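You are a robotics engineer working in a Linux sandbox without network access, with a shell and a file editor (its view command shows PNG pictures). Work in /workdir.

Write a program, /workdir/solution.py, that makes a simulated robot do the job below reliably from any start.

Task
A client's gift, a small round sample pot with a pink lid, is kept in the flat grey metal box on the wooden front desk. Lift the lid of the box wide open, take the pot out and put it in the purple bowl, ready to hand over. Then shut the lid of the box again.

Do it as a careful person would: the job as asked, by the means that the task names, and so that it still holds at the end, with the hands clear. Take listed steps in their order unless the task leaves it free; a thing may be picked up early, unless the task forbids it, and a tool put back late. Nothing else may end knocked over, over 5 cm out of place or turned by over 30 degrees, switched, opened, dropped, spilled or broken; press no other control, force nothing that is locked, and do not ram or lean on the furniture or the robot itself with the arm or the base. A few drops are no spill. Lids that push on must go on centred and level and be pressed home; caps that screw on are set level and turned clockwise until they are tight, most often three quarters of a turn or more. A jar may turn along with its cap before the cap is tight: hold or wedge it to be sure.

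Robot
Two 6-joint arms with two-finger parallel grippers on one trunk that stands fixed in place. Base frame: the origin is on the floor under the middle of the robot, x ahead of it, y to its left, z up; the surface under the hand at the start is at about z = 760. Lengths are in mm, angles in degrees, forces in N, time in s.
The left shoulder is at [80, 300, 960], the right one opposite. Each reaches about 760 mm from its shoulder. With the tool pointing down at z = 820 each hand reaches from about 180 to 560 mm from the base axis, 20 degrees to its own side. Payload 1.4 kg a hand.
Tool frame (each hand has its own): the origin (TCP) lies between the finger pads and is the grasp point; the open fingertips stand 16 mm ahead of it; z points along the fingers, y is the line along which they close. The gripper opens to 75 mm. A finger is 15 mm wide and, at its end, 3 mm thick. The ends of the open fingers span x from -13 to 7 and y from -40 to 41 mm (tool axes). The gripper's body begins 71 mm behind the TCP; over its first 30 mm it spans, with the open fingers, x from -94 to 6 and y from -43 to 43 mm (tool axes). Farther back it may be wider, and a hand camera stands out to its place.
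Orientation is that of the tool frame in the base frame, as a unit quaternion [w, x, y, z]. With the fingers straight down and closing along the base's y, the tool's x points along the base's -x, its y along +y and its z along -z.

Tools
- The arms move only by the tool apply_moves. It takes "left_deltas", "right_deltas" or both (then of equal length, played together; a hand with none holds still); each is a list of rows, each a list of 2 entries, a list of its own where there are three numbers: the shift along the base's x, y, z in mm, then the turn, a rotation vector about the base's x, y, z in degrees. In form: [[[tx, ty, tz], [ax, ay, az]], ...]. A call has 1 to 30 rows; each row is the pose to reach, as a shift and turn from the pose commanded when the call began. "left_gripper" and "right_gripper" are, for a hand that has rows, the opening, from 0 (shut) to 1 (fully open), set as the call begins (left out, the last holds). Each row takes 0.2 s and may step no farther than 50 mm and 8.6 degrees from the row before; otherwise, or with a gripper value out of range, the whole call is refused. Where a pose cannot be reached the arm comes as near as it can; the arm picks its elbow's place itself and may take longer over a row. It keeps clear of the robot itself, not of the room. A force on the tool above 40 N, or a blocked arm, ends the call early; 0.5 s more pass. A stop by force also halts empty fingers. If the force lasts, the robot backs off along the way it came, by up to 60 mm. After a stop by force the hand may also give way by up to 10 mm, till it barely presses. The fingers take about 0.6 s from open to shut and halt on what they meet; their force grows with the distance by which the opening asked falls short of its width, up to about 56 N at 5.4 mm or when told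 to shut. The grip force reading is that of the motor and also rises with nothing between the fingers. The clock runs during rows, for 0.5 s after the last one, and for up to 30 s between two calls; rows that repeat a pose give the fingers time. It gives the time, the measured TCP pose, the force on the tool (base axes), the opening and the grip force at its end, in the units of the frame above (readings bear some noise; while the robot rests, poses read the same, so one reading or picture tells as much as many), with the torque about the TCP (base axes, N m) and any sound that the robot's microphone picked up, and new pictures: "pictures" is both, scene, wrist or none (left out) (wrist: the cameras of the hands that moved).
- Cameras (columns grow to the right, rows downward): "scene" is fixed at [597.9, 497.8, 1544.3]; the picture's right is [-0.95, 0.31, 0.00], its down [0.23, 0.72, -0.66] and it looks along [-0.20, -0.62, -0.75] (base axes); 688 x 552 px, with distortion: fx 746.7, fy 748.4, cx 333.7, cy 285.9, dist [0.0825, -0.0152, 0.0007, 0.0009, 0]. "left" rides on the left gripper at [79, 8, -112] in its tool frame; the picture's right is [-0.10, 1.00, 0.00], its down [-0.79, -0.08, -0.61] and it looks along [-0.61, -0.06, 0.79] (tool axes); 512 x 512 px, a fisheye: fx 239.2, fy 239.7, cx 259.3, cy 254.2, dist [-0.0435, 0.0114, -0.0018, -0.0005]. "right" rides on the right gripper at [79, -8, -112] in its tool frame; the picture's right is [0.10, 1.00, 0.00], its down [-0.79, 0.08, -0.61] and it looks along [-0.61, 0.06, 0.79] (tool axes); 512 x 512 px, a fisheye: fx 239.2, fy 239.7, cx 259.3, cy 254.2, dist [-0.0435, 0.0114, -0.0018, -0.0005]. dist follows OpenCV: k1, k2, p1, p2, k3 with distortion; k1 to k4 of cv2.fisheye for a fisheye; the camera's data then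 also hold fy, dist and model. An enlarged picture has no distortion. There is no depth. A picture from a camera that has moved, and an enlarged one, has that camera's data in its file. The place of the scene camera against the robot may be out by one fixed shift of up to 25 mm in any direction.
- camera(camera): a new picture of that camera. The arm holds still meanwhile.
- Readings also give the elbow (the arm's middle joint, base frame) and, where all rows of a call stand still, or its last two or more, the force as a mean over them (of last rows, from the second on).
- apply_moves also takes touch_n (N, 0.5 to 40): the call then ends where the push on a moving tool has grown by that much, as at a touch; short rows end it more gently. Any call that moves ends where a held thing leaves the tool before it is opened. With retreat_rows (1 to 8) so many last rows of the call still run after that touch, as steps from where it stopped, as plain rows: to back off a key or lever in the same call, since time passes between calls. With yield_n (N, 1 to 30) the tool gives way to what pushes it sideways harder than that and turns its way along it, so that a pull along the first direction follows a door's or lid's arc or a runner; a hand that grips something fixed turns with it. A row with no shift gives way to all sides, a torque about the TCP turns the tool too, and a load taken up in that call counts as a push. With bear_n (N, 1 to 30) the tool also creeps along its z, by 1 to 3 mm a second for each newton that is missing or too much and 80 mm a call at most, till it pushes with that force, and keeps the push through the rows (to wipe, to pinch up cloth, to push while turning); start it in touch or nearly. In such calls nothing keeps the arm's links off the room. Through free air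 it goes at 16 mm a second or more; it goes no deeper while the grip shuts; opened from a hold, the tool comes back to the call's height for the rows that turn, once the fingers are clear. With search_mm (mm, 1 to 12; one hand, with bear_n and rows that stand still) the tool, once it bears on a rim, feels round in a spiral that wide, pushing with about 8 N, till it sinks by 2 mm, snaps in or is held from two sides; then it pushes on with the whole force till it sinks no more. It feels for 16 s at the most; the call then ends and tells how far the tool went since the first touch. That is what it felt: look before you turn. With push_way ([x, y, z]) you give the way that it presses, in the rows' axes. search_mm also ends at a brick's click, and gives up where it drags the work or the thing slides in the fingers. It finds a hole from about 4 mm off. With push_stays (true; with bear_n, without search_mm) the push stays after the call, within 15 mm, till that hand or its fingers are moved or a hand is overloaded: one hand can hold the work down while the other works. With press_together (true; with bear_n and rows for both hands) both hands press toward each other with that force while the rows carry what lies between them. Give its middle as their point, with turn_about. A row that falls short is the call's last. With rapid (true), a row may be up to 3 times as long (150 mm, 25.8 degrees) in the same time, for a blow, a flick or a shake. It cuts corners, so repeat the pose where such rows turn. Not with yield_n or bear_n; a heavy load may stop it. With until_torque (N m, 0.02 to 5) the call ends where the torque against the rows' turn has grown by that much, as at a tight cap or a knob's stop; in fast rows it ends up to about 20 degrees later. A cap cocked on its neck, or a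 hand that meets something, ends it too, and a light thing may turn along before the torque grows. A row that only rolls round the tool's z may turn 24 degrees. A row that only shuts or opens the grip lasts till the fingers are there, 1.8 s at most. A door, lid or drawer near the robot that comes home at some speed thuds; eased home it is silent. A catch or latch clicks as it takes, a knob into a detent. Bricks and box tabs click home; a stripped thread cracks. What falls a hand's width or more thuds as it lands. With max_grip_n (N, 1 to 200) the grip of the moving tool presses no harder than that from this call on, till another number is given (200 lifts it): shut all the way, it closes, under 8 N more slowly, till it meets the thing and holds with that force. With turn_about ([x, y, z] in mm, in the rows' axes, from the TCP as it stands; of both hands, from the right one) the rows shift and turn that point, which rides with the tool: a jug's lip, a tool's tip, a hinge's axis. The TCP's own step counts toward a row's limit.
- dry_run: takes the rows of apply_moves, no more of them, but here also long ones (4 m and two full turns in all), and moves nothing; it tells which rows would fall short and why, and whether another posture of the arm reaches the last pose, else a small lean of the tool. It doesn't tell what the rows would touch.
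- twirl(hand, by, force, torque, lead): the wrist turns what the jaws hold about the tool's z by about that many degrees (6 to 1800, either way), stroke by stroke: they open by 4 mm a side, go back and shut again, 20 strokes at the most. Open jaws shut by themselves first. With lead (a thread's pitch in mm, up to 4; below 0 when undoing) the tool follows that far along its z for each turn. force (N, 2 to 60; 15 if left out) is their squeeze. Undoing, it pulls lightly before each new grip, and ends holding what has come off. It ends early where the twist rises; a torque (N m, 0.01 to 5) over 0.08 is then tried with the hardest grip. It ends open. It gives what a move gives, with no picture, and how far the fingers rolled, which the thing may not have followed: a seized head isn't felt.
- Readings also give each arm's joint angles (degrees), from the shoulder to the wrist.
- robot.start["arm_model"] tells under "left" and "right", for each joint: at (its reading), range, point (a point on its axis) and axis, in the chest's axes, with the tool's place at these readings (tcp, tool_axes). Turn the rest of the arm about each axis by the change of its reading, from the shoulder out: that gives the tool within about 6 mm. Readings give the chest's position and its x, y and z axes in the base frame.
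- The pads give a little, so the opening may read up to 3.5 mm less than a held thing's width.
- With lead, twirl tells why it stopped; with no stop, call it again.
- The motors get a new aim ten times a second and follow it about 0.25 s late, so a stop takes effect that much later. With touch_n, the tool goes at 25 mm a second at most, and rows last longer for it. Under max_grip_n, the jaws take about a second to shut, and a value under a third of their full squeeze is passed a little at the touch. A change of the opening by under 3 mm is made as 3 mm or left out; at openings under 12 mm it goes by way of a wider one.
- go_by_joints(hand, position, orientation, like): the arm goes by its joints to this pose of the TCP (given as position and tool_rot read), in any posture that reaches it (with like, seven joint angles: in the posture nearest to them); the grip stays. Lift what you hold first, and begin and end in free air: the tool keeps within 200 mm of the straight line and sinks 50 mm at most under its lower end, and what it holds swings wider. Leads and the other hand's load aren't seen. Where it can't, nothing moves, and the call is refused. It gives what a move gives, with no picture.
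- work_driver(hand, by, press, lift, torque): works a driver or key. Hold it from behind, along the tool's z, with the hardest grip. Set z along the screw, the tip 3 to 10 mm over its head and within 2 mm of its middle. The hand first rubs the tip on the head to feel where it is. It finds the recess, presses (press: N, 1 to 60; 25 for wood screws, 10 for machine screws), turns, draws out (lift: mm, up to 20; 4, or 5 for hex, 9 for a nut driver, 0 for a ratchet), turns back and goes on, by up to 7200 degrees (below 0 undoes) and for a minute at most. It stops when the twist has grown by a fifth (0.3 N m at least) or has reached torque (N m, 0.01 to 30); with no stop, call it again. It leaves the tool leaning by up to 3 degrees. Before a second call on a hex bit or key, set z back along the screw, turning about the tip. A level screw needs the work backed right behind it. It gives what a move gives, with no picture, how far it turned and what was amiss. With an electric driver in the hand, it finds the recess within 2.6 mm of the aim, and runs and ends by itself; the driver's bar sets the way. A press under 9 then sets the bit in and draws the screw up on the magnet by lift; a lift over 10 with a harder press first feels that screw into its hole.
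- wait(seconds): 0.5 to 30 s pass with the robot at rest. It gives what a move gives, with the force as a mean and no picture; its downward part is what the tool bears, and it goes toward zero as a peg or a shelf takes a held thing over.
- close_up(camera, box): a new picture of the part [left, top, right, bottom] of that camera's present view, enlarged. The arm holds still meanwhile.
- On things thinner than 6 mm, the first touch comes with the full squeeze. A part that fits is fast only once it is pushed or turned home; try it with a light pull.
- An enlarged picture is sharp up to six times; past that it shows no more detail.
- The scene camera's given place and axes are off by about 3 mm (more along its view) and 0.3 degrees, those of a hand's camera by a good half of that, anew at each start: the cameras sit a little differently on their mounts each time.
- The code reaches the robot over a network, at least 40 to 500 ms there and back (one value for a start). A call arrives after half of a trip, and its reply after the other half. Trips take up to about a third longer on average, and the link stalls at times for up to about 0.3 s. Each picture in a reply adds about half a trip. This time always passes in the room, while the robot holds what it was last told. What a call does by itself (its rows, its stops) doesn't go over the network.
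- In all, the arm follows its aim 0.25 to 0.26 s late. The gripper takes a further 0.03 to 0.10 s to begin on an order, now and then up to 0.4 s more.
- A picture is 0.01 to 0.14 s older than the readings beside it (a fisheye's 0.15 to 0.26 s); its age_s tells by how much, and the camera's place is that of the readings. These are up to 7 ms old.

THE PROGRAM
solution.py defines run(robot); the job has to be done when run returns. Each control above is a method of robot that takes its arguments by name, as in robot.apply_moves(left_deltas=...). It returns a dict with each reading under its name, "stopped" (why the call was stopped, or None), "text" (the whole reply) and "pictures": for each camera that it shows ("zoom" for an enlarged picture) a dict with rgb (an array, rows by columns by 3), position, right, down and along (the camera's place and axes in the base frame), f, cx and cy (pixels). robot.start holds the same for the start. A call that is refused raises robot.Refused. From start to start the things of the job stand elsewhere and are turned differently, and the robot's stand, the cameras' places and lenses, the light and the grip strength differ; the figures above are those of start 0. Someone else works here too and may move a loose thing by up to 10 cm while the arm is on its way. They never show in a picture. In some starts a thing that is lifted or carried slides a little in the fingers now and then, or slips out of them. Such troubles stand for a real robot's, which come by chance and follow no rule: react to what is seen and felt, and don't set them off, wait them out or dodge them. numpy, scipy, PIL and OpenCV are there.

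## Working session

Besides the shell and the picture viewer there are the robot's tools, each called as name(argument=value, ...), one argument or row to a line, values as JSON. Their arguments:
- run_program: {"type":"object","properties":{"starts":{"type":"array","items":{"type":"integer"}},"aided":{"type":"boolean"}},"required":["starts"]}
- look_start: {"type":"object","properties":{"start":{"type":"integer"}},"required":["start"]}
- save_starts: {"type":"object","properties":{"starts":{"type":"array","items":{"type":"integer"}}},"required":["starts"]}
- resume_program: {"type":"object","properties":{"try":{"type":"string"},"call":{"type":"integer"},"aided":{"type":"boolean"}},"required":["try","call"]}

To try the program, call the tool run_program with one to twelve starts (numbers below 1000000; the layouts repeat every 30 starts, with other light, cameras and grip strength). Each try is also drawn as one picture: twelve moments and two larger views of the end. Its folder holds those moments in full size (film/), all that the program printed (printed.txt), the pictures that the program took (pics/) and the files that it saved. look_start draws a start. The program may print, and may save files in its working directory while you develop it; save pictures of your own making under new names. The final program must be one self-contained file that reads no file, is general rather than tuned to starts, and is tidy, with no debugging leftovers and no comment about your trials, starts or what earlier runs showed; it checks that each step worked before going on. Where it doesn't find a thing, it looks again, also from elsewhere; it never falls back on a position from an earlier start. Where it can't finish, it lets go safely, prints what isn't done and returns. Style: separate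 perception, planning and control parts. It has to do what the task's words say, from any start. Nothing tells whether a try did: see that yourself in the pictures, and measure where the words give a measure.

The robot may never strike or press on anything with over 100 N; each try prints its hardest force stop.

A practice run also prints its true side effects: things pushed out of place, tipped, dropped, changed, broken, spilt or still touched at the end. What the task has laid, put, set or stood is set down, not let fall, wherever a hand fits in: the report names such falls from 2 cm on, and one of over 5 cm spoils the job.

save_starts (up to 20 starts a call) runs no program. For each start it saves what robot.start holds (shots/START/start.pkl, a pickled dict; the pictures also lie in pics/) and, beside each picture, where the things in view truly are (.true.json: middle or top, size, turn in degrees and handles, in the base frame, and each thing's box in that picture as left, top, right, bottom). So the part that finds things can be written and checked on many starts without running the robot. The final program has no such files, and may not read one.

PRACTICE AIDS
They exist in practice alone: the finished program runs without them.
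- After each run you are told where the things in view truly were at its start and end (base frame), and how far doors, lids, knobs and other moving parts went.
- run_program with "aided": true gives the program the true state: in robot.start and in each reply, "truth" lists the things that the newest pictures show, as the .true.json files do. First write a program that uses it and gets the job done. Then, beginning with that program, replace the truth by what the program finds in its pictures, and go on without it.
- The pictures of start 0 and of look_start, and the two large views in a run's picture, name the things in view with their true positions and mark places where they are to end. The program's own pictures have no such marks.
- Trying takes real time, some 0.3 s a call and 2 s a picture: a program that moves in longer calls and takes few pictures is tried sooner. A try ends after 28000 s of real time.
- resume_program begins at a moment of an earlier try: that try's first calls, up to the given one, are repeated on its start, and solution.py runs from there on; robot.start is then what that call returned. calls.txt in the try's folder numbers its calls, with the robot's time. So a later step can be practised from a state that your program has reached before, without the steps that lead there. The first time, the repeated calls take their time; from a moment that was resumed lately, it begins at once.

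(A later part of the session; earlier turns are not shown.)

```bash
cd /workdir && diff -ru old/src_037 src | head -700
```

```text
diff -ru old/src_037/35_things.py src/35_things.py
--- old/src_037/35_things.py	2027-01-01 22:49:56.672356923 +0000
+++ src/35_things.py	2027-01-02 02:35:24.052379713 +0000
@@ -107,7 +107,7 @@
 def follow_pot(view, camera, pot, leeway):
     """The pot in an enlarged picture, near a pose at which it was seen before (see `along_sight`); or None."""
     pot, found = match_thing(view, camera, pot_shape(STEP), pot, along_sight(camera, pot.p, **leeway), 4)
-    return pot if found.share > 0.65 and has_pink_lid(view, camera, pot, False) else None
+    return pot if found.share > (0.65 if has_pink_lid(view, camera, pot, False) else 0.78) else None
 
 
 def is_purple(view, camera, bowl):
diff -ru old/src_037/50_plans.py src/50_plans.py
--- old/src_037/50_plans.py	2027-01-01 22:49:56.672314003 +0000
+++ src/50_plans.py	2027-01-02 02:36:16.644995240 +0000
@@ -49,11 +49,12 @@
 POT_GRASP = np.array([0.0, 0.0, 11.0])      # where the pot's axis passes between the pads (tool frame)
 POT = np.vstack([POT_LID, POT_BODY])
 REACH_GAP, RELEASE_GAP = 48.0, 43.0
+STROKE = 35.0                               # of the hand toward a pot on the desk
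 TIP_MARGIN = 10.0                           # of the fingertips over whatever the pot stands on
 
 
-def in_box(box, point):
-    return bool(np.all(np.abs(box.inverse()(point)[:2]) < [BOX_DEPTH, BOX_WIDTH]))
+def in_box(box, point, margin=0.0):
+    return bool(np.all(np.abs(box.inverse()(point)[:2]) - margin < [BOX_DEPTH, BOX_WIDTH]))
 
 
 def in_bowl(bowl, point):
@@ -61,11 +62,14 @@
 
 
 def box_points(box, pot):
-    """Points on the open box, and on whatever it may hold round the pot."""
+    """Points on the open box, and on whatever it may hold besides the pot."""
     swing = lid_pose(WIDE_OPEN)
-    lines = [ring(z, 0.0) for z in (15, 35, SEAM_Z)] + [swing(LID_RIM), swing(SHOULDER)]
+    lines = [ring(SEAM_Z * share, 7.5 * (1 - share)) for share in (0.2, 0.4, 0.6, 0.8, 1.0)]
+    lines += [swing(LID_RIM), swing(SHOULDER)]
     floor = np.mgrid[-80:81:10, -120:121:10, 0:1].reshape(3, -1).T.astype(float)
     walls = np.vstack([resample(line, 4.0)[0] for line in lines] + [swing(floor + [0, 0, LID_TOP])])
+    if not in_box(box, pot.p):
+        return box(np.vstack([walls, floor + SEAM_Z * UP]))
     contents = box(floor)
     away = np.linalg.norm(contents[:, :2] - pot.p[:2], axis=1)
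     contents[:, 2] = np.minimum(pot.p[2] + 0.5 * (away - 40), DESK_Z + LID_TOP - 5)
@@ -76,12 +80,17 @@
     return bowl(np.vstack([resample(hoop(z, radius), 4.0)[0] for z, radius in BOWL_PROFILE]))
 
 
+def far_side(bowl):
+    """Points of a wall just behind the bowl, which stands in for whatever may be there."""
+    return bowl.p + np.mgrid[0:1, -120:121:8, 60:141:8].reshape(3, -1).T + [BOWL_RADIUS + 20, 0, 0]
+
+
 class Hand:
-    """The room that the hand takes up at one opening."""
+    """The room that the hand takes up at one opening, and on a stroke along its fingers up to there."""
 
-    def __init__(self, gap):
+    def __init__(self, gap, stroke=0.0):
         fingers = [(part + [0, gap / 2, 0]) * [1, side, 1] for side in (-1, 1) for part in FINGER_PARTS]
-        solids = fingers + [GRIPPER_BODY, CAMERA_BODY, WRIST]
+        solids = [np.vstack([solid, solid - [0, 0, stroke]]) for solid in fingers + [GRIPPER_BODY, CAMERA_BODY, WRIST]]
         self.corners = np.vstack(solids)
         self.faces = [ConvexHull(solid).equations for solid in solids]
 
@@ -92,15 +101,24 @@
                    *((near @ faces[:, :3].T + faces[:, 3]).max(axis=1).min() for faces in self.faces))
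 
 
+def behind(pose, distance):
+    """The pose, drawn back along the fingers."""
+    return pose.shifted(-distance * pose.R[:, 2])
+
+
 def over(pose, height):
     """The pose, raised to this height if it is lower."""
     return pose.shifted(max(0.0, height - pose.p[2]) * UP)
 
 
+def on_its_side(pot):
+    return abs(pot.R[2, 2]) < 0.7
+
+
 def ground_normal(pot):
     """The upward direction of the surface that the pot stands or lies on."""
     axis = pot.R[:, 2]
-    return axis * np.sign(axis[2]) if abs(axis[2]) > 0.7 else unit(UP - axis * axis[2])
+    return unit(UP - axis * axis[2]) if on_its_side(pot) else axis * np.sign(axis[2])
 
 
 def cheapest(choices, hand, obstacles, strain):
@@ -119,31 +137,35 @@
 
 
 def plan_grasp(pot, obstacles, heading, strain):
-    """A pose at which the pads close on the round side of the pot, clear of its ground; or None."""
+    """A pose at which the pads close on the pot, clear of its ground; or None.
+
+    They meet its round side or its flat faces squarely where there is room for that."""
     normal, easy, choices = ground_normal(pot), tool_axes(15, heading), []
     ground = (pot(POT) @ normal).min()
-    for closing in circle([0, 0, 0], pot.R[:, 0], pot.R[:, 1], 1.0, 48):
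-        if abs(closing @ normal) > 0.1:
-            continue
+    across = unit(np.cross(normal, [1, 0, 0]))
+    for closing in circle([0, 0, 0], across, np.cross(normal, across), 1.0, 48):
+        skew = np.degrees(np.arcsin(min(1.0, abs(closing @ pot.R[:, 2]))))
+        misfit = 1.5 * min(skew, 90 - skew)
         for lean in range(-72, 73, 3):
-            along = turn(lean * closing) @ unit(closing * (closing @ normal) - normal)
+            along = turn(lean * closing) @ -normal
             axes = np.array([np.cross(closing, along), closing, along]).T
             twist = np.linalg.norm(rotvec_of(axes @ easy.T))
             if twist < 110:
                 pose = tool_pose(pot.p, axes, POT_GRASP)
                 lowest = (pose(FINGER_PARTS[0] * [1, 0, 1]) @ normal).min()
-                choices.append((0.6 * abs(lean) + 0.4 * twist, pose.shifted((ground + TIP_MARGIN - lowest) * normal)))
-    return cheapest(choices, Hand(REACH_GAP), obstacles, strain)
+                choices.append((0.6 * abs(lean) + 0.4 * twist + misfit,
+                                pose.shifted((ground + TIP_MARGIN - lowest) * normal)))
+    return cheapest(choices, Hand(REACH_GAP, STROKE), obstacles, strain)
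 
 
-def plan_release(held, spot, obstacles, heading, strain):
-    """A pose that sets the pot, which lies at `held` in the tool frame, down on a spot; or None."""
-    choices = []
-    for pitch in range(-20, 50, 4):
-        for swing in range(-45, 46, 15):
+def plan_release(held, bowl, heading, strain):
+    """A pose that sets the pot, which lies at `held` in the tool frame, down in the bowl; or None."""
+    spot, choices = bowl([0, 0, BOWL_FLOOR + 1]), []
+    for pitch in range(-20, 50, 2):
+        for swing in range(-45, 19, 9):
             axes = tool_axes(pitch, heading + swing)
             tilt = np.degrees(np.arccos(np.clip((axes @ held.R)[2, 2], -1, 1)))
             drop = (POT @ (axes @ held.R).T)[:, 2].min()
             cost = min(tilt, 40 + abs(tilt - 90), 220 - tilt) + 0.1 * abs(swing)
             choices.append((cost, tool_pose(spot - drop * UP, axes, held.p)))
-    return cheapest(choices, Hand(RELEASE_GAP), obstacles, strain)
+    return cheapest(choices, Hand(RELEASE_GAP), np.vstack([bowl_points(bowl), far_side(bowl)]), strain)
diff -ru old/src_037/60_arm.py src/60_arm.py
--- old/src_037/60_arm.py	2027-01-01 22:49:56.672341713 +0000
+++ src/60_arm.py	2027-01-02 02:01:20.508027057 +0000
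@@ -154,7 +154,7 @@
 
     def back_off(self, distance, **options):
         """Draws the fingers straight back."""
-        self.move([self.pose.shifted(-distance * self.pose.R[:, 2])] * 2, pace=15, **options)
+        self.move([behind(self.pose, distance)] * 2, pace=15, **options)
 
     def look(self):
         """A picture from the hand's camera, once the arm is at rest."""
diff -ru old/src_037/70_job.py src/70_job.py
--- old/src_037/70_job.py	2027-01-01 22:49:56.672257253 +0000
+++ src/70_job.py	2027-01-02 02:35:24.052249563 +0000
@@ -289,34 +289,56 @@
         hover = self.aim_at(pot)
         hover = hover.shifted(75 * unit(UP - 0.6 * hover.R[:, 2]))
         arm.move([over(hover, CLEAR_Z), hover])
-        if in_box(self.box, pot.p):
-            self.sight(arm)
+        if in_box(self.box, pot.p, margin=40):
+            with suppress(Trouble):
+                self.sight(arm)
         pot = self.follow(pot, across=5.0, along=5.0, tilt=12.0)
         if pot is None:
             raise Trouble("the pot isn't where it was")
-        grasp = self.aim_at(pot)
-        arm.move([arm.above(grasp, 40)], pace=12)
-        arm.line_up(arm.above(grasp, 28))
+        take = self.take_from_box if in_box(self.box, pot.p) else self.take_from_desk
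+        take(pot, self.aim_at(pot))
+        if self.held is None:
+            raise Trouble("the fingers missed the pot")
+        self.check_grip()
+
+    def last_look(self, pot, grasp):
+        """The pot and the grasp, shifted to where the pot shows from just short of it."""
         seen = self.follow(pot, across=2.5, along=0.2, tilt=0.1)
         if seen is None:
             raise Trouble("the pot doesn't show under the fingers")
-        self.take(seen, grasp.shifted(seen.p - pot.p))
+        return seen, grasp.shifted(seen.p - pot.p)
 
-    def take(self, pot, grasp):
+    def take_from_box(self, pot, grasp):
         """Lowers the fingers round the pot, without touching what it stands on, and lifts it."""
         arm = self.right
+        arm.move([arm.above(grasp, 40)], pace=12)
+        arm.line_up(arm.above(grasp, 28))
+        pot, grasp = self.last_look(pot, grasp)
         arm.line_up(arm.above(grasp, 26))
         if np.linalg.norm(arm.sink(grasp, ground_normal(pot))) < 5:
-            arm.grip(0, max_grip_n=POT_GRIP)
-            if 25 < arm.gap < 35:
-                self.held, self.origin = arm.pose.inverse() * pot, arm.pose
-                self.held.p[1] = 0
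-            else:
-                arm.grip(REACH_GAP)
+            self.close_on(pot)
         arm.rise(35)
-        if self.held is None:
-            raise Trouble("the fingers missed the pot")
-        self.check_grip()
+
+    def take_from_desk(self, pot, grasp):
+        """Reaches for a fallen pot along the fingers, which keeps them off the box, and draws it back."""
+        arm = self.right
+        arm.settle(behind(grasp, STROKE), 2, pace=12)
+        pot, grasp = self.last_look(pot, grasp)
+        arm.settle(behind(grasp, 12), 2, tries=2, pace=8)
+        arm.settle(grasp, 2, tries=3, pace=8)
+        if np.linalg.norm(arm.pose.p - grasp.p) < 6:
+            self.close_on(pot)
+        arm.move([behind(grasp, STROKE).shifted(10 * UP)], pace=10)
+
+    def close_on(self, pot):
+        """Shuts the fingers, and opens them again unless they hold something as wide as the pot."""
+        arm = self.right
+        arm.grip(0, max_grip_n=POT_GRIP)
+        if (14 if on_its_side(pot) else 25) < arm.gap < 37:
+            self.held, self.origin = arm.pose.inverse() * pot, arm.pose
+            self.held.p[1] = 0
+        else:
+            arm.grip(REACH_GAP)
 
     def carry(self, pose, pace):
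         """Takes the hand with the pot to a pose."""
@@ -336,8 +358,8 @@
         arm = self.right
         self.carry(over(arm.pose, CARRY_Z), pace=15)
         for _ in range(5):
-            bowl, spot = self.bowl, self.bowl([0, 0, BOWL_FLOOR + 1])
-            release = plan_release(self.held, spot, bowl_points(bowl), arm.heading(spot), arm.strain)
+            bowl = self.bowl
+            release = plan_release(self.held, bowl, arm.heading(bowl.p), arm.strain)
             if release is None:
                 raise Trouble("the hand can't get into the bowl")
             self.carry(over(release, CARRY_Z), pace=25)
```

```bash
cd /workdir && cat src/70_job.py
```

```text
# ----------------------------------------------------------------------------
# Control: the job
# ----------------------------------------------------------------------------

PARKED = {"left": Pose([380, 330, 1000], tool_axes(0)), "right": Pose([380, -300, 1000], tool_axes(10, 20))}
OVERVIEWS = (Pose([345, 170, 985], tool_axes(35)), Pose([400, 110, 1040], tool_axes(20)),
             Pose([360, 30, 1020], tool_axes(32, 10)), Pose([360, 280, 1020], tool_axes(32, -15)))
FRONT_VIEW = tool_pose([-160, 60, 200], tool_axes(35))           # these in the box frame
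ABOVE_BOX = tool_pose([-80, 120, 260], tool_axes(25))
SIDE_VIEW = tool_pose([-60, -200, 190], tool_axes(25, 25))
INSIDE_VIEWS = ((tool_pose([-10, 20, 170], tool_axes(20)), 50), (tool_pose([20, 0, 170], tool_axes(5)), 20),
                (tool_pose([10, -50, 180], tool_axes(15, -15)), 35))          # with the height to search at
DESK_VIEWS = (tool_pose([-60, -220, 190], tool_axes(15, 20)), tool_pose([-110, -90, 190], tool_axes(15, 40)),
              tool_pose([20, -280, 190], tool_axes(22, 10)), tool_pose([-70, -380, 190], tool_axes(10, 0)))
BOWL_VIEWS = (tool_pose([25, 0, 150], tool_axes(15)), tool_pose([0, 0, 130], tool_axes(22, 20)))  # from the bowl
CARRY_Z, CLEAR_Z = DESK_Z + 110.0, DESK_Z + 150.0
POT_GRIP, LID_GRIP, FULL_GRIP = 15, 10, 200


class Job:
    """The steps of the job; each raises Trouble where a check fails, and may then be begun again."""

    def __init__(self, robot):
        self.survey = Survey({hand: Chain(robot.start, hand) for hand in PARKED})
        self.left, self.right = (Arm(robot, hand, self.survey) for hand in PARKED)
        self.mishaps = (Trouble, robot.Refused, QhullError, ValueError, cv2.error)
        self.angle = None        # of the lid, if known
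        self.bowl = None
        self.held = None         # the pot in the right tool frame, while it is held
        self.origin = None       # the right hand's pose where it last took the pot

    @property
    def box(self):
        return self.survey.box

    # Looking for the box

    def sight(self, arm, unsure=0.0):
        """Looks at the box, to learn where it and the hand truly are."""
        view = arm.look()
        angle = self.survey.sight_box(arm.hand, arm.joints, view, self.angle, unsure)
        if angle is None:
            raise Trouble("the box doesn't show where it was")
        self.angle = angle
        return view

    def close_in(self, arm, pose, tolerance, **options):
        """Goes to a pose in the box frame, till a look from there bears it out."""
        for _ in range(4):
            arm.settle(self.box * pose, tolerance, tries=3, **options)
            before = self.box.inverse()(arm.pose.p)
            self.sight(arm)
            if np.linalg.norm(self.box.inverse()(arm.pose.p) - before) < 3 * tolerance:
                return
        raise Trouble("the looks at the box don't agree")

    def find_box(self):
        """Finds the box, shut or open: where it was last seen, or else anywhere on the desk."""
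        arm = self.left
        if self.angle is not None:
            arm.move([self.box * FRONT_VIEW], gap=FULL_GAP)
            with suppress(Trouble):
                self.sight(arm)
                return
        self.survey.begin(self.box)
        arm.move([PARKED["left"]], gap=FULL_GAP)
        for overview in OVERVIEWS:
            arm.move([overview])
            view = arm.look()
            found = {angle: search_desk(view, arm.pose * view.mount, angle) for angle in (0.0, WIDE_OPEN)}
            self.angle = max(found, key=lambda angle: found[angle][1].merit)
            box, fit = found[self.angle]
            if fit.share > 0.64:
                self.survey.begin(box)
                with suppress(Trouble):
                    self.close_in(arm, FRONT_VIEW, 4)
                    return
        self.angle = None
        raise Trouble("the box isn't to be seen")

    # Opening the lid

    def open_lid(self):
        """Finds the box, and opens it wide unless it is so already."""
        self.find_box()
        if self.angle == 0:
            seat = self.brace_box()
            self.pinch_tab()
            self.release_catch(seat)
            self.prop_lid()
            self.swing_open()

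    def bear_down(self, seat, down):
        """The right fingertip presses into the seam and down on the box; gives the inward force."""
        inward = 3.0 + 0.35 * down
        self.right.move([seat] * 2, force=self.box.R @ [0, inward, -down], at=NAIL, pace=8, free=False)
        return inward

    def brace_box(self):
        """Seats the right fingertip on the ledge under the lid, to hold the light box down; gives its pose."""
        arm = self.right
        arm.move([PARKED["right"], self.box * side_pose(-40, 95)], gap=0, max_grip_n=FULL_GRIP)
        self.close_in(arm, side_pose(-28, 45), 3)
        self.close_in(arm, side_pose(-12, 14), 1.5)
        arm.settle(self.box * side_pose(-3, 8), 1.5)
        arm.move([self.box * side_pose(1, 8)] * 2, force=self.box.R @ [0, 3, 0], at=NAIL, pace=8, free=False)
        wall = arm.rest()
        for down in (3, 6):
            self.bear_down(wall, down)
        if abs(self.box.inverse()(arm.pose(NAIL))[2] - SEAT[2]) > 6:
            raise Trouble("the fingertip missed the ledge")
        return arm.rest()

    def pinch_tab(self):
        """Takes the tab at the front of the shut lid between the left fingertips."""
        arm, pinch = self.left, pinch_pose(0)
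        arm.move([self.box * pinch.shifted([-35, 0, 72])], gap=52, max_grip_n=FULL_GRIP)
        self.close_in(arm, pinch.shifted([-25, 0, -4]), 3)
        self.close_in(arm, pinch.shifted([-12, 0, 0]), 1.5)
        arm.settle(self.box * pinch.shifted([-9, 0, 0]), 1, gap=19)
        for ahead in (-4, 0, 2):
            arm.move([self.box * pinch.shifted([ahead, 0, 0])])
            arm.correct(0.4)
        arm.move([self.box * pinch.shifted([2, 0, 0])] * 3, gap=0)
        if not 5 < arm.gap < 14:
            raise Trouble("the fingers missed the lid's tab")

    def release_catch(self, seat):
        """Pulls the tab up, and bears down on the box, harder and harder till the catch lets go."""
        left, right = self.left, self.right
        pinched = left.rest()
        for pull in range(4, 30, 2):
            inward = self.bear_down(seat, max(6, pull - 2))
            left.move([pinched] * 2, force=self.box.R @ [-0.3 * pull, 3 - inward, pull], at=PINCH, pace=8, free=False)
            right.note(left.reply)
            box_rise = right.pose(NAIL)[2] - seat(NAIL)[2]
            if left.gap < 3 or not -12 < box_rise < 4:
                raise Trouble("a hand lost its hold at the catch")
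            if left.pose(PINCH)[2] - pinched(PINCH)[2] > 12:
                return self.bear_down(seat, 5)
        raise Trouble("the catch doesn't let go")

    def prop_lid(self):
        """Lifts the lid a little, and lays it on the right finger, so that the left can take a deeper hold."""
        left, right = self.left, self.right
        for angle in (12, 18, 24):
            left.move([self.box * pinch_pose(angle)], force=self.box.R @ lid_load(angle), pace=12)
            left.correct()
        if left.gap < 3:
            raise Trouble("the tab slipped out of the fingers")
        right.move([self.box * side_pose(*way) for way in ((-2, 3), (-4, 19), (11, 13))], pace=12)
        right.settle(self.box * side_pose(23, 3), 2, tries=3, pace=12)
        right.move([self.box * side_pose(23, 5)], force=[0, 1, 2.5])
        left.move([left.pose] * 3, gap=40, force=self.box.R @ lid_load(24) / 2)
        right.settle(self.box * side_pose(23, 9), 2, tries=3, force=[0, 2, 3.5])
        left.back_off(25, gap=FULL_GAP)
        right.settle(self.box * side_pose(23, 9), 2, tries=3, force=[0, 2, 3.5])
        self.angle = 22
        self.survey.doubt_box(2, 0.7)
        self.sight(left, unsure=12)
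        if self.angle < 14:
            raise Trouble("the lid doesn't lie on the finger")

    def swing(self, angles, resting_gap=None):
        """Takes the lid, which the left hand holds or bears, through these angles."""
        for angle in angles:
            if self.left.move([self.box * straddle_pose(angle, resting_gap=resting_gap)],
                              force=self.box.R @ lid_load(angle), pace=12):
                self.left.correct()
            if self.left.gap < 3:
                raise Trouble("the lid slipped out of the fingers")
            self.angle = angle

    def swing_open(self):
        """Takes the propped lid by its front wall, and swings it back to its stop."""
        left, right = self.left, self.right
        left.settle(self.box * straddle_pose(self.angle, depth=-5), 3, tries=3, pace=10)
        left.settle(self.box * straddle_pose(self.angle), 2, tries=3, pace=10)
        left.move([self.box * straddle_pose(self.angle + 1)] * 2, gap=38)
        left.move([self.box * straddle_pose(self.angle + 2)] * 6, gap=0, max_grip_n=LID_GRIP,
                  force=self.box.R @ lid_load(self.angle))
        self.swing((32, 40))
        right.move([self.box * side_pose(23, 9), self.box * side_pose(-24, 48), self.box * SIDE_VIEW])
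        right.forget()
        self.swing((48, 56, 64, 72, 80, 88, 96, 103))
        left.move([left.pose] * 3, gap=30)
        left.back_off(70)
        left.forget()
        self.angle, left.clicked = WIDE_OPEN, False
        self.survey.doubt_box(3, 1)
        left.move([self.box * ABOVE_BOX, self.box * FRONT_VIEW], gap=FULL_GAP)
        self.sight(left)

    # Looking for the pot and the bowl

    def spot_pot(self, arm, view, region):
        """The pot, if it shows in a region; each likely spot gets a closer look."""
        camera = arm.pose * view.mount
        for top in pot_spots(view, camera, region):
            zoom = arm.zoom(view, top, 45)
            pot = fit_pot(zoom, arm.pose * zoom.mount, top, region)
            if pot is not None:
                return pot
        return None

    def pot_in_box(self):
        arm, pot = self.left, None
        corners = self.box([[-BOX_DEPTH, -BOX_WIDTH, 0], [BOX_DEPTH, BOX_WIDTH, 0]])
        for vantage, height in INSIDE_VIEWS:
            arm.move([self.box * vantage])
            pot = self.spot_pot(arm, self.sight(arm), Region(corners, height, 95, False))
            if pot is not None:
                break
        arm.move([self.box * ABOVE_BOX, PARKED["left"]])
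        return pot

    def pot_on_desk(self):
        arm = self.right
        corners = [[self.box.p[0] - 230, -520, 0], self.box([BOX_DEPTH + 120, BOX_WIDTH, 0])]
        for vantage in DESK_VIEWS:
            arm.move([self.box * vantage])
            pot = self.spot_pot(arm, arm.look(), Region(corners, 18, 32, False))
            if pot is not None:
                return pot
        return None

    def pot_is_in_bowl(self):
        arm = self.right
        for vantage in BOWL_VIEWS:
            arm.move([Pose(self.bowl.p, turn([0, 0, arm.heading(self.bowl.p)])) * vantage], gap=FULL_GAP)
            view = self.find_bowl()
            pot = self.spot_pot(arm, view, Region(self.bowl([[-30, -30, 0], [30, 30, 0]]), 22, 45, True))
            if pot is not None and in_bowl(self.bowl, pot.p):
                return True
        return False

    def find_bowl(self):
        """Finds the bowl from where the right hand is, or else from elsewhere; gives the picture."""
        arm = self.right
        for vantage in (None,) + DESK_VIEWS:
            if vantage is not None:
                arm.move([self.box * vantage])
            view = arm.look()
            bowl = fit_bowl(view, arm.pose * view.mount)
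            if bowl is not None:
                self.bowl = bowl
                return view
        raise Trouble("the bowl isn't to be seen")

    # Moving the pot

    def move_pot(self):
        """Gets the pot into the bowl from wherever it is, and looks whether it is there."""
        if self.held is None:
            if self.origin is not None and self.pot_is_in_bowl():
                return
            self.right.move([PARKED["right"]])
            self.open_lid()
            pot = self.pot_in_box() or self.pot_on_desk()
            if pot is None:
                raise Trouble("the pot isn't to be seen")
            self.pick(pot)
        self.place()
        if not self.pot_is_in_bowl():
            raise Trouble("the pot doesn't show in the bowl")

    def aim_at(self, pot):
        """The right hand's pose to take the pot."""
        obstacles = np.vstack([box_points(self.box, pot), bowl_points(self.bowl)])
        grasp = plan_grasp(pot, obstacles, self.right.heading(pot.p), self.right.strain)
        if grasp is None:
            raise Trouble("the hand can't get at the pot")
        return grasp

    def follow(self, pot, **leeway):
        """Where the right camera now sees the pot, or None."""
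        arm = self.right
        zoom = arm.zoom(arm.look(), pot.p, 45)
        return follow_pot(zoom, arm.pose * zoom.mount, pot, leeway)

    def pick(self, pot):
        """Brings the right hand over the pot, and takes it."""
        arm = self.right
        arm.move([self.box * SIDE_VIEW], gap=REACH_GAP)
        self.sight(arm)
        self.find_bowl()
        hover = self.aim_at(pot)
        hover = hover.shifted(75 * unit(UP - 0.6 * hover.R[:, 2]))
        arm.move([over(hover, CLEAR_Z), hover])
        if in_box(self.box, pot.p, margin=40):
            with suppress(Trouble):
                self.sight(arm)
        pot = self.follow(pot, across=5.0, along=5.0, tilt=12.0)
        if pot is None:
            raise Trouble("the pot isn't where it was")
        take = self.take_from_box if in_box(self.box, pot.p) else self.take_from_desk
        take(pot, self.aim_at(pot))
        if self.held is None:
            raise Trouble("the fingers missed the pot")
        self.check_grip()

    def last_look(self, pot, grasp):
        """The pot and the grasp, shifted to where the pot shows from just short of it."""
        seen = self.follow(pot, across=2.5, along=0.2, tilt=0.1)
        if seen is None:
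            raise Trouble("the pot doesn't show under the fingers")
        return seen, grasp.shifted(seen.p - pot.p)

    def take_from_box(self, pot, grasp):
        """Lowers the fingers round the pot, without touching what it stands on, and lifts it."""
        arm = self.right
        arm.move([arm.above(grasp, 40)], pace=12)
        arm.line_up(arm.above(grasp, 28))
        pot, grasp = self.last_look(pot, grasp)
        arm.line_up(arm.above(grasp, 26))
        if np.linalg.norm(arm.sink(grasp, ground_normal(pot))) < 5:
            self.close_on(pot)
        arm.rise(35)

    def take_from_desk(self, pot, grasp):
        """Reaches for a fallen pot along the fingers, which keeps them off the box, and draws it back."""
        arm = self.right
        arm.settle(behind(grasp, STROKE), 2, pace=12)
        pot, grasp = self.last_look(pot, grasp)
        arm.settle(behind(grasp, 12), 2, tries=2, pace=8)
        arm.settle(grasp, 2, tries=3, pace=8)
        if np.linalg.norm(arm.pose.p - grasp.p) < 6:
            self.close_on(pot)
        arm.move([behind(grasp, STROKE).shifted(10 * UP)], pace=10)

    def close_on(self, pot):
        """Shuts the fingers, and opens them again unless they hold something as wide as the pot."""
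        arm = self.right
        arm.grip(0, max_grip_n=POT_GRIP)
        if (14 if on_its_side(pot) else 25) < arm.gap < 37:
            self.held, self.origin = arm.pose.inverse() * pot, arm.pose
            self.held.p[1] = 0
        else:
            arm.grip(REACH_GAP)

    def carry(self, pose, pace):
        """Takes the hand with the pot to a pose."""
        for _ in range(3):
            arrived = self.right.move([pose], pace=pace)
            self.check_grip()
            if arrived:
                return

    def check_grip(self):
        if self.right.gap < 12:
            self.held = None
            raise Trouble("the pot slipped out of the fingers")

    def place(self):
        """Carries the pot over the bowl, till a look from there bears out where that is, and sets it in."""
        arm = self.right
        self.carry(over(arm.pose, CARRY_Z), pace=15)
        for _ in range(5):
            bowl = self.bowl
            release = plan_release(self.held, bowl, arm.heading(bowl.p), arm.strain)
            if release is None:
                raise Trouble("the hand can't get into the bowl")
            self.carry(over(release, CARRY_Z), pace=25)
            self.find_bowl()
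            if np.linalg.norm(self.bowl.p - bowl.p) < 10:
                return self.set_down(release.shifted(self.bowl.p - bowl.p))
        raise Trouble("the looks at the bowl don't agree")

    def set_down(self, release):
        """Lowers the pot to a pose of the hand, lets go, and lifts the hand away."""
        arm = self.right
        self.carry(over(release, CARRY_Z), pace=25)
        self.carry(arm.above(release, 35), pace=15)
        arm.line_up(arm.above(release, 25))
        miss = arm.sink(release, UP)
        self.check_grip()
        if np.linalg.norm(miss) > 15:
            arm.rise(30)
            raise Trouble("the pot doesn't get down to its place")
        arm.grip(RELEASE_GAP)
        self.held = None
        arm.rise(25)
        arm.move([over(release, CARRY_Z)], pace=15)

    def put_back(self):
        """Sets a pot that is still in the hand down where it was taken from."""
        if self.held is not None:
            self.carry(over(self.right.pose, CARRY_Z), pace=15)
            self.set_down(self.origin)

    # Shutting the lid

    def shut_lid(self):
        """Shuts the box, looks whether it is shut, and takes the hands clear."""
        arm = self.left
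        self.right.move([over(self.right.pose, CLEAR_Z), PARKED["right"]])
        self.find_box()
        if self.angle == WIDE_OPEN:
            self.swing_shut()
            self.lay_lid_down()
        self.press_lid()
        arm.move([self.box * FRONT_VIEW], gap=FULL_GAP)
        self.sight(arm)
        arm.move([PARKED["left"]])

    def swing_shut(self):
        """Takes the open lid by its front wall, and brings it down till it is nearly shut."""
        arm = self.left
        arm.move([self.box * ABOVE_BOX], gap=36)
        self.close_in(arm, straddle_pose(WIDE_OPEN, depth=-55), 3)
        arm.settle(self.box * straddle_pose(WIDE_OPEN, depth=-15), 2, tries=3)
        arm.settle(self.box * straddle_pose(WIDE_OPEN, depth=20), 2, tries=3, pace=12)
        arm.move([self.box * straddle_pose(WIDE_OPEN, depth=20)] * 6, gap=0, max_grip_n=LID_GRIP)
        self.swing((97, 88, 80, 72, 64, 56))
        arm.move([self.box * straddle_pose(52, resting_gap=40)] * 3, gap=40, force=self.box.R @ lid_load(52))
        self.swing((46, 38, 30, 23, 16, 10), resting_gap=40)

    def lay_lid_down(self):
        """Draws the lower finger out from under the lid's edge, lowering the lid by its tab."""
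        arm, load = self.left, self.box.R @ lid_load(4)
        arm.settle(self.box * straddle_pose(4, 14, 40), 1.5, force=load, pace=8)
        arm.settle(self.box * straddle_pose(4, 3, 40), 1.5, tries=3, force=load, pace=5)
        arm.move([self.box * straddle_pose(4, 3, 40).shifted([0, 0, -12])], force=load / 2, pace=4)
        arm.move([self.box * straddle_pose(4, -25, 40).shifted([0, 0, -12])], pace=10)
        self.angle = 0
        self.survey.doubt_box(3, 1)
        self.sight(arm)

    def press_lid(self):
        """Presses the lid home on its catch."""
        arm = self.left
        arm.move([self.box * pinch_pose(0).shifted([-35, 0, 72]), self.box * press_pose(115)], gap=0,
                 max_grip_n=FULL_GRIP)
        arm.settle(self.box * press_pose(95), 2, tries=3)
        arm.move([self.box * press_pose(LID_TOP + 2)] * 2, force=[0, 0, -3], pace=8, free=False)
        touch = arm.rest()
        for push in (8, 14, 20, 26, 32):
            arm.move([touch] * 2, force=[0, 0, -push], pace=8, free=False)
            if arm.clicked:
                break
        arm.move([touch, self.box * press_pose(130)], pace=15)
        if not arm.clicked:
            raise Trouble("the catch doesn't click")

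    # Recovering

    def withdraw(self):
        """Eases off, lets go of anything but the pot, and takes the hands clear."""
        arms = [self.left] + ([self.right] if self.held is None else [])
        for arm in arms:
            with suppress(*self.mishaps):
                arm.move([arm.rest()] * 4, gap=arm.gap + 20 * (arm.gap > 3), free=False)
        for arm in reversed(arms):
            with suppress(*self.mishaps):
                arm.back_off(45)
            with suppress(*self.mishaps):
                arm.move([over(arm.pose, CLEAR_Z), PARKED[arm.hand]])
        if self.angle != WIDE_OPEN:
            self.angle = None

    def attempt(self, step, tries):
        """Carries out a step, beginning it again after trouble; tells whether it worked."""
        for _ in range(tries):
            try:
                step()
                return True
            except self.mishaps as trouble:
                print(f"Trouble: {trouble}")
                self.withdraw()
        return False


def run(robot):
    job = Job(robot)
    if not job.attempt(job.open_lid, 5):
        print("Not done: the box isn't open, and the pot isn't in the bowl.")
        return
    if not job.attempt(job.move_pot, 6):
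        job.attempt(job.put_back, 2)
        print("Not done: the pot isn't in the bowl.")
    if not job.attempt(job.shut_lid, 4):
        print("Not done: the box isn't shut.")
```

```bash
cd /workdir && cat src/00_head.py src/50_plans.py src/60_arm.py
```

```text
"""Open the cash box, put the sample pot from it into the purple bowl, and shut the box.

The hand cameras find the box, the pot and the bowl by their edges. The right hand holds the light box down
while the left one pulls the lid off its catch and swings it open; the right hand moves the pot; the left one
lowers the lid and presses it home.

Lengths are in mm, angles in degrees, forces in N.
"""
from collections import namedtuple
from contextlib import suppress

import cv2
import numpy as np
from scipy.ndimage import shift as shift_image
from scipy.spatial import ConvexHull, QhullError
from scipy.spatial.transform import Rotation

DESK_Z = 760.0
UP = np.array([0.0, 0.0, 1.0])

FULL_GAP = 75.0
FINGERTIP = np.array([0.0, 0.0, 16.0])
# The gripper in the tool frame. A finger is given as cross-sections: z, x from, x to, thickness.
FINGER_SECTIONS = ((16, -6, 6, 3), (-14, -32, 7, 8), (-32, -49, 7, 14), (-53, -94, 8, 24), (-66, -94, 8, 26))
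FINGER_PARTS = [np.array([[x, y, z] for z, near, far, thick in pair for x in (near, far) for y in (0, thick)], float)
                for pair in zip(FINGER_SECTIONS, FINGER_SECTIONS[1:])]
GRIPPER_BODY = np.array([[x, y, z] for x in (-94, 8) for y in (-48, 48) for z in (-64, -100)], float)
CAMERA_BODY = np.array([[x, y, z] for x in (70, 102) for y in (-21, 21) for z in (-104, -134)], float)
WRIST = np.array([[x, y, z] for x in (-80, -10) for y in (-35, 35) for z in (-100, -215)], float)


class Trouble(Exception):
    """A step didn't turn out as it should."""


# ----------------------------------------------------------------------------
# Planning: the hands at the lid (poses in the box frame)
# ----------------------------------------------------------------------------

TAB = np.array([-87.5, -10.0, 60.0])        # where the left hand works on the lid's front tab
SEAT = np.array([-60.0, -120.0, 49.5])      # where the right hand bears on the ledge under the lid
PINCH = np.array([0.0, 0.0, 12.5])          # where the pads meet that tab (tool frame)
NAIL = np.array([0.0, 3.0, 16.0])           # the edge of a shut fingertip (tool frame)
LID_FRONT = np.array([[-92, 57], [-92, 64.5], [-83, 53.5], [-80.5, 53.5], [-81, 76.4], [-76, 80], [-70, 82]])
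LID_WEIGHT = 3.3                            # borne at the tab


def pinch_pose(angle):
    """The left fingertips above and below the tab of a lid that is open by `angle`."""
    return tool_pose(lid_pose(angle)(TAB), tool_axes(67, 0, 90), PINCH)


def straddle_pose(angle, depth=22.0, resting_gap=None):
    """The left fingers `depth` over the lid's front wall: centred on it, or with it on the lower finger."""
    pitch = np.interp(angle, [0, 20, 45, 60, 105], [67, 68, 72, 72, 58])
    axes, slant = tool_axes(pitch, 0, 90), np.radians(angle - 90 + pitch)
    across = (LID_FRONT - TAB[[0, 2]]) @ [-np.sin(slant), np.cos(slant)]
    middle = (across.min() + across.max()) / 2 if resting_gap is None else across.min() + resting_gap / 2
    upward = axes[:, 1] * np.sign(axes[2, 1])
    return Pose(lid_pose(angle)(TAB) + middle * upward + (depth - FINGERTIP[2]) * axes[:, 2], axes)


def lid_load(angle):
    """The force that holds the lid at `angle`."""
    return lid_pose(angle).R @ [0, 0, LID_WEIGHT * np.cos(np.radians(angle + 12))]


def side_pose(inward, up):
    """The shut right fingers pointing at the box's right side, their edge so far from its seat."""
    return tool_pose(SEAT + [0, inward, up], tool_axes(42, 90, 90), NAIL)


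def press_pose(z):
    """The shut left fingers over the front of the shut lid, their tips at height z."""
    return tool_pose([-62, 0, z], tool_axes(30, 0, 0), FINGERTIP)


# ----------------------------------------------------------------------------
# Planning: the hand at the pot (poses in the base frame)
# ----------------------------------------------------------------------------

POT_GRASP = np.array([0.0, 0.0, 11.0])      # where the pot's axis passes between the pads (tool frame)
POT = np.vstack([POT_LID, POT_BODY])
REACH_GAP, RELEASE_GAP = 48.0, 43.0
STROKE = 35.0                               # of the hand toward a pot on the desk
TIP_MARGIN = 10.0                           # of the fingertips over whatever the pot stands on


def in_box(box, point, margin=0.0):
    return bool(np.all(np.abs(box.inverse()(point)[:2]) - margin < [BOX_DEPTH, BOX_WIDTH]))


def in_bowl(bowl, point):
    return np.linalg.norm((point - bowl.p)[:2]) < BOWL_RADIUS - 10 and point[2] - bowl.p[2] < BOWL_HEIGHT


def box_points(box, pot):
    """Points on the open box, and on whatever it may hold besides the pot."""
    swing = lid_pose(WIDE_OPEN)
    lines = [ring(SEAM_Z * share, 7.5 * (1 - share)) for share in (0.2, 0.4, 0.6, 0.8, 1.0)]
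    lines += [swing(LID_RIM), swing(SHOULDER)]
    floor = np.mgrid[-80:81:10, -120:121:10, 0:1].reshape(3, -1).T.astype(float)
    walls = np.vstack([resample(line, 4.0)[0] for line in lines] + [swing(floor + [0, 0, LID_TOP])])
    if not in_box(box, pot.p):
        return box(np.vstack([walls, floor + SEAM_Z * UP]))
    contents = box(floor)
    away = np.linalg.norm(contents[:, :2] - pot.p[:2], axis=1)
    contents[:, 2] = np.minimum(pot.p[2] + 0.5 * (away - 40), DESK_Z + LID_TOP - 5)
    return np.vstack([box(walls), contents[away > 42]])


def bowl_points(bowl):
    return bowl(np.vstack([resample(hoop(z, radius), 4.0)[0] for z, radius in BOWL_PROFILE]))


def far_side(bowl):
    """Points of a wall just behind the bowl, which stands in for whatever may be there."""
    return bowl.p + np.mgrid[0:1, -120:121:8, 60:141:8].reshape(3, -1).T + [BOWL_RADIUS + 20, 0, 0]


class Hand:
    """The room that the hand takes up at one opening, and on a stroke along its fingers up to there."""

    def __init__(self, gap, stroke=0.0):
        fingers = [(part + [0, gap / 2, 0]) * [1, side, 1] for side in (-1, 1) for part in FINGER_PARTS]
        solids = [np.vstack([solid, solid - [0, 0, stroke]]) for solid in fingers + [GRIPPER_BODY, CAMERA_BODY, WRIST]]
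        self.corners = np.vstack(solids)
        self.faces = [ConvexHull(solid).equations for solid in solids]

    def clearance(self, tool, obstacles):
        """About how near the hand comes to the desk and to the points."""
        near = tool.inverse()(obstacles)
        return min(tool(self.corners)[:, 2].min() - DESK_Z + 5,
                   *((near @ faces[:, :3].T + faces[:, 3]).max(axis=1).min() for faces in self.faces))


def behind(pose, distance):
    """The pose, drawn back along the fingers."""
    return pose.shifted(-distance * pose.R[:, 2])


def over(pose, height):
    """The pose, raised to this height if it is lower."""
    return pose.shifted(max(0.0, height - pose.p[2]) * UP)


def on_its_side(pot):
    return abs(pot.R[2, 2]) < 0.7


def ground_normal(pot):
    """The upward direction of the surface that the pot stands or lies on."""
    axis = pot.R[:, 2]
    return unit(UP - axis * axis[2]) if on_its_side(pot) else axis * np.sign(axis[2])


def cheapest(choices, hand, obstacles, strain):
    """Of (cost, pose) pairs the pose of least cost, counting tight places and the arm's strain; or None."""
    least, best = np.inf, None
    for cost, pose in sorted(choices, key=lambda choice: choice[0]):
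        if cost >= least:
            break
        clearance = hand.clearance(pose, obstacles)
        cost += 3.0 * max(0.0, 10.0 - clearance)
        if clearance > 0 and cost < least:
            cost += strain(pose)
            if cost < least:
                least, best = cost, pose
    return best


def plan_grasp(pot, obstacles, heading, strain):
    """A pose at which the pads close on the pot, clear of its ground; or None.

    They meet its round side or its flat faces squarely where there is room for that."""
    normal, easy, choices = ground_normal(pot), tool_axes(15, heading), []
    ground = (pot(POT) @ normal).min()
    across = unit(np.cross(normal, [1, 0, 0]))
    for closing in circle([0, 0, 0], across, np.cross(normal, across), 1.0, 48):
        skew = np.degrees(np.arcsin(min(1.0, abs(closing @ pot.R[:, 2]))))
        misfit = 1.5 * min(skew, 90 - skew)
        for lean in range(-72, 73, 3):
            along = turn(lean * closing) @ -normal
            axes = np.array([np.cross(closing, along), closing, along]).T
            twist = np.linalg.norm(rotvec_of(axes @ easy.T))
            if twist < 110:
                pose = tool_pose(pot.p, axes, POT_GRASP)
                lowest = (pose(FINGER_PARTS[0] * [1, 0, 1]) @ normal).min()
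                choices.append((0.6 * abs(lean) + 0.4 * twist + misfit,
                                pose.shifted((ground + TIP_MARGIN - lowest) * normal)))
    return cheapest(choices, Hand(REACH_GAP, STROKE), obstacles, strain)


def plan_release(held, bowl, heading, strain):
    """A pose that sets the pot, which lies at `held` in the tool frame, down in the bowl; or None."""
    spot, choices = bowl([0, 0, BOWL_FLOOR + 1]), []
    for pitch in range(-20, 50, 2):
        for swing in range(-45, 19, 9):
            axes = tool_axes(pitch, heading + swing)
            tilt = np.degrees(np.arccos(np.clip((axes @ held.R)[2, 2], -1, 1)))
            drop = (POT @ (axes @ held.R).T)[:, 2].min()
            cost = min(tilt, 40 + abs(tilt - 90), 220 - tilt) + 0.1 * abs(swing)
            choices.append((cost, tool_pose(spot - drop * UP, axes, held.p)))
    return cheapest(choices, Hand(RELEASE_GAP), np.vstack([bowl_points(bowl), far_side(bowl)]), strain)


# ----------------------------------------------------------------------------
# Control: one arm
# ----------------------------------------------------------------------------

class Arm:
    """Moves one hand to true poses, making up for the give and the friction of its joints."""

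    STIFFNESS = np.array([80, 80, 80, 10, 10, 10.0])          # N m for each radian
    FRICTION = np.array([0.15, 0.4, 0.3, 0.3, 0.2, 0.2])      # degrees by which a joint trails
    SHOULDER = np.array([0, 1, 0, 0, 0, 0.0])                 # the joint that lifts the whole arm

    def __init__(self, robot, hand, survey):
        self.robot, self.hand, self.survey = robot, hand, survey
        self.chain = survey.chains[hand]
        self.clicked = False
        self.note(robot.start)
        self.command = self.read
        self.aim = self.joints
        self.trim = np.zeros(6)
        self.mount_error = mount_error(View(robot.start["pictures"][hand], self.read, self.gap))

    def note(self, reply):
        """Takes in the readings of a reply."""
        w, x, y, z = reply[self.hand + "_tool_rot"]
        self.read = Pose(reply[self.hand + "_position"], Rotation.from_quat([x, y, z, w]).as_matrix())
        self.joints, _ = self.chain.solve(self.read, np.array(reply[self.hand + "_joint angles"])[self.chain.used])
        self.gap = reply[self.hand + "_finger_gap"]
        self.clicked |= "click" in str(reply.get("heard"))
        self.reply = reply

    @property
    def pose(self):
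        return self.survey.tool(self.hand, self.joints)

    def heading(self, point):
        """The direction in which the arm points when its hand is over this point."""
        x, y, _ = point - self.chain.points[1]
        return np.degrees(np.arctan2(y, x))

    def strain(self, pose):
        """How ill a pose suits the arm, which moves coarsely with a straight elbow; infinite out of reach."""
        joints, miss = self.survey.joints(self.hand, pose, self.joints)
        if miss > 1.0 or joints[2] < 28 or np.any(joints < self.chain.low + 5) or np.any(joints > self.chain.high - 5):
            return np.inf
        return max(0.0, 44.0 - joints[2])

    def _give(self, joints, force, at):
        """How far the joints yield when the tool pushes with `force` at its point `at`."""
        tool, jacobian = self.chain.place(joints)
        torques = np.degrees(jacobian[:3].T @ force) + jacobian[3:].T @ np.cross(tool.R @ at, force)
        return np.degrees(torques / 1000 / self.STIFFNESS)

    def move(self, poses, force=(0, 0, 0), at=FINGERTIP, free=True, gap=None, pace=35.0, **options):
        """Goes through the poses, `pace` mm a row, pushing with `force`.

        Gives False if it ended early because the grip gave way."""
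        commands, before = [], self.joints
        for pose in poses:
            self.aim, _ = self.survey.joints(self.hand, pose, before)
            extra = self._give(self.aim, np.asarray(force, float), np.asarray(at, float))
            if free:
                extra += self.FRICTION * np.clip((self.aim - before) / 0.2, -1, 1)
            commands.append(self.chain.pose(np.clip(self.aim + self.trim + extra, self.chain.low, self.chain.high)))
            before = self.aim
        if gap is not None:
            options[self.hand + "_gripper"] = float(np.clip(gap / FULL_GAP, 0, 1))
        return self._send(commands, pace, options)

    def _send(self, commands, pace, options):
        rows, last = [], self.command
        for command in commands:
            step = last.step_to(command)
            count = int(max(np.linalg.norm(step[:3]), 5 * np.linalg.norm(step[3:])) / pace) + 1
            rows += [last.moved(step * (i + 1) / count) for i in range(count)]
            last = command
        for first in range(0, len(rows), 30):
            batch = rows[first:first + 30]
            deltas = [self.command.step_to(row).reshape(2, 3).tolist() for row in batch]
            self.note(self.robot.apply_moves(**{self.hand + "_deltas": deltas}, **options))
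            self.command = self.read if self.reply["stopped"] or "out of reach" in self.reply["text"] else batch[-1]
            if self.reply["stopped"]:
                if "held thing" in self.reply["stopped"]:
                    return False
                raise Trouble(self.reply["stopped"])
        return True

    def correct(self, share=0.7):
        """Learns from how far the last move fell short."""
        self.trim = limited(self.trim + share * limited(self.aim - self.joints, 1.5), 3.0)

    def forget(self):
        """Drops what `correct` has learnt, which holds only for one place and load."""
        self.trim = np.zeros(6)

    def settle(self, pose, tolerance, tries=4, **options):
        """Goes to a pose, and closes in till the fingertips are within the tolerance."""
        for _ in range(tries):
            if not self.move([pose], **options):
                return False
            if np.linalg.norm(self.pose(FINGERTIP) - pose(FINGERTIP)) < tolerance:
                return True
            self.correct()
        return False

    def _nudge(self, step):
        """Moves the command on by a step of the joints."""
        joints, _ = self.chain.solve(self.command, self.joints)
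        self._send([self.chain.pose(joints + step)], 8, {})

    def _arc(self, joints):
        """How the fingertips move for one degree of the shoulder."""
        return self.chain.pose(joints + self.SHOULDER)(FINGERTIP) - self.chain.pose(joints)(FINGERTIP)

    def above(self, pose, height):
        """The pose from which the shoulder alone, sinking by `height`, takes the hand to this one."""
        joints, _ = self.survey.joints(self.hand, pose, self.joints)
        return self.survey.tool(self.hand, joints + self.SHOULDER * height / self._arc(joints)[2])

    def line_up(self, pose):
        """Closes in on a nearby pose, till all that is missing lies along the shoulder's arc."""
        aim, _ = self.survey.joints(self.hand, pose, self.joints)
        for _ in range(7):
            miss = pose(FINGERTIP) - self.pose(FINGERTIP)
            if np.linalg.norm(np.cross(miss, unit(self._arc(aim)))) < 1.3 and np.linalg.norm(miss) < 8:
                return
            self._nudge(aim - self.joints)

    def sink(self, pose, normal):
        """Lowers the hand by the shoulder alone, in steps that never turn back, so that it can't overshoot.

        Stops level with the pose, or where the hand is held up; gives what is then missing."""
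        lag = self.command.p - self.read.p
        for _ in range(10):
            height = (self.pose(FINGERTIP) - pose(FINGERTIP)) @ normal
            if height < 0.7 or np.linalg.norm(self.command.p - self.read.p - lag) > 30:
                break
            self._nudge(-self.SHOULDER * max(0.6 * height, min(height, 3.0)) / (self._arc(self.joints) @ normal))
        return pose(FINGERTIP) - self.pose(FINGERTIP)

    def rise(self, height):
        """Lifts the hand by the shoulder alone, so that it doesn't dip first."""
        self._nudge(self.SHOULDER * (height / self._arc(self.joints)[2] - 3 * self.FRICTION))

    def grip(self, gap, **options):
        """Works the fingers with the arm quite still."""
        self._send([self.command] * 6, 35, {self.hand + "_gripper": gap / FULL_GAP, **options})

    def rest(self):
        """The pose at which the hand has come to rest against something, as a base for pushes of known force."""
        self.forget()
        return self.pose

    def back_off(self, distance, **options):
        """Draws the fingers straight back."""
        self.move([behind(self.pose, distance)] * 2, pace=15, **options)

    def look(self):
        """A picture from the hand's camera, once the arm is at rest."""
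        self.note(self.robot.wait(seconds=0.5))
        picture = self.robot.camera(camera=self.hand)["pictures"][self.hand]
        return View(picture, self.read, self.gap, self.mount_error)

    def zoom(self, view, point, radius):
        """An enlarged picture of what lies within `radius` of a point; the arm must not have moved since `view`."""
        seen = (self.pose * view.mount).inverse()(point)
        half = max(30.0, view.focal[0] * radius / np.linalg.norm(seen))
        middle = np.clip(view.project(seen), half, np.array(view.light.shape[::-1]) - half)
        box = [int(v) for v in np.r_[middle - half, middle + half]]
        picture = self.robot.close_up(camera=self.hand, box=box)["pictures"]["zoom"]
        return View(picture, self.read, self.gap, self.mount_error, shrink=2)
```

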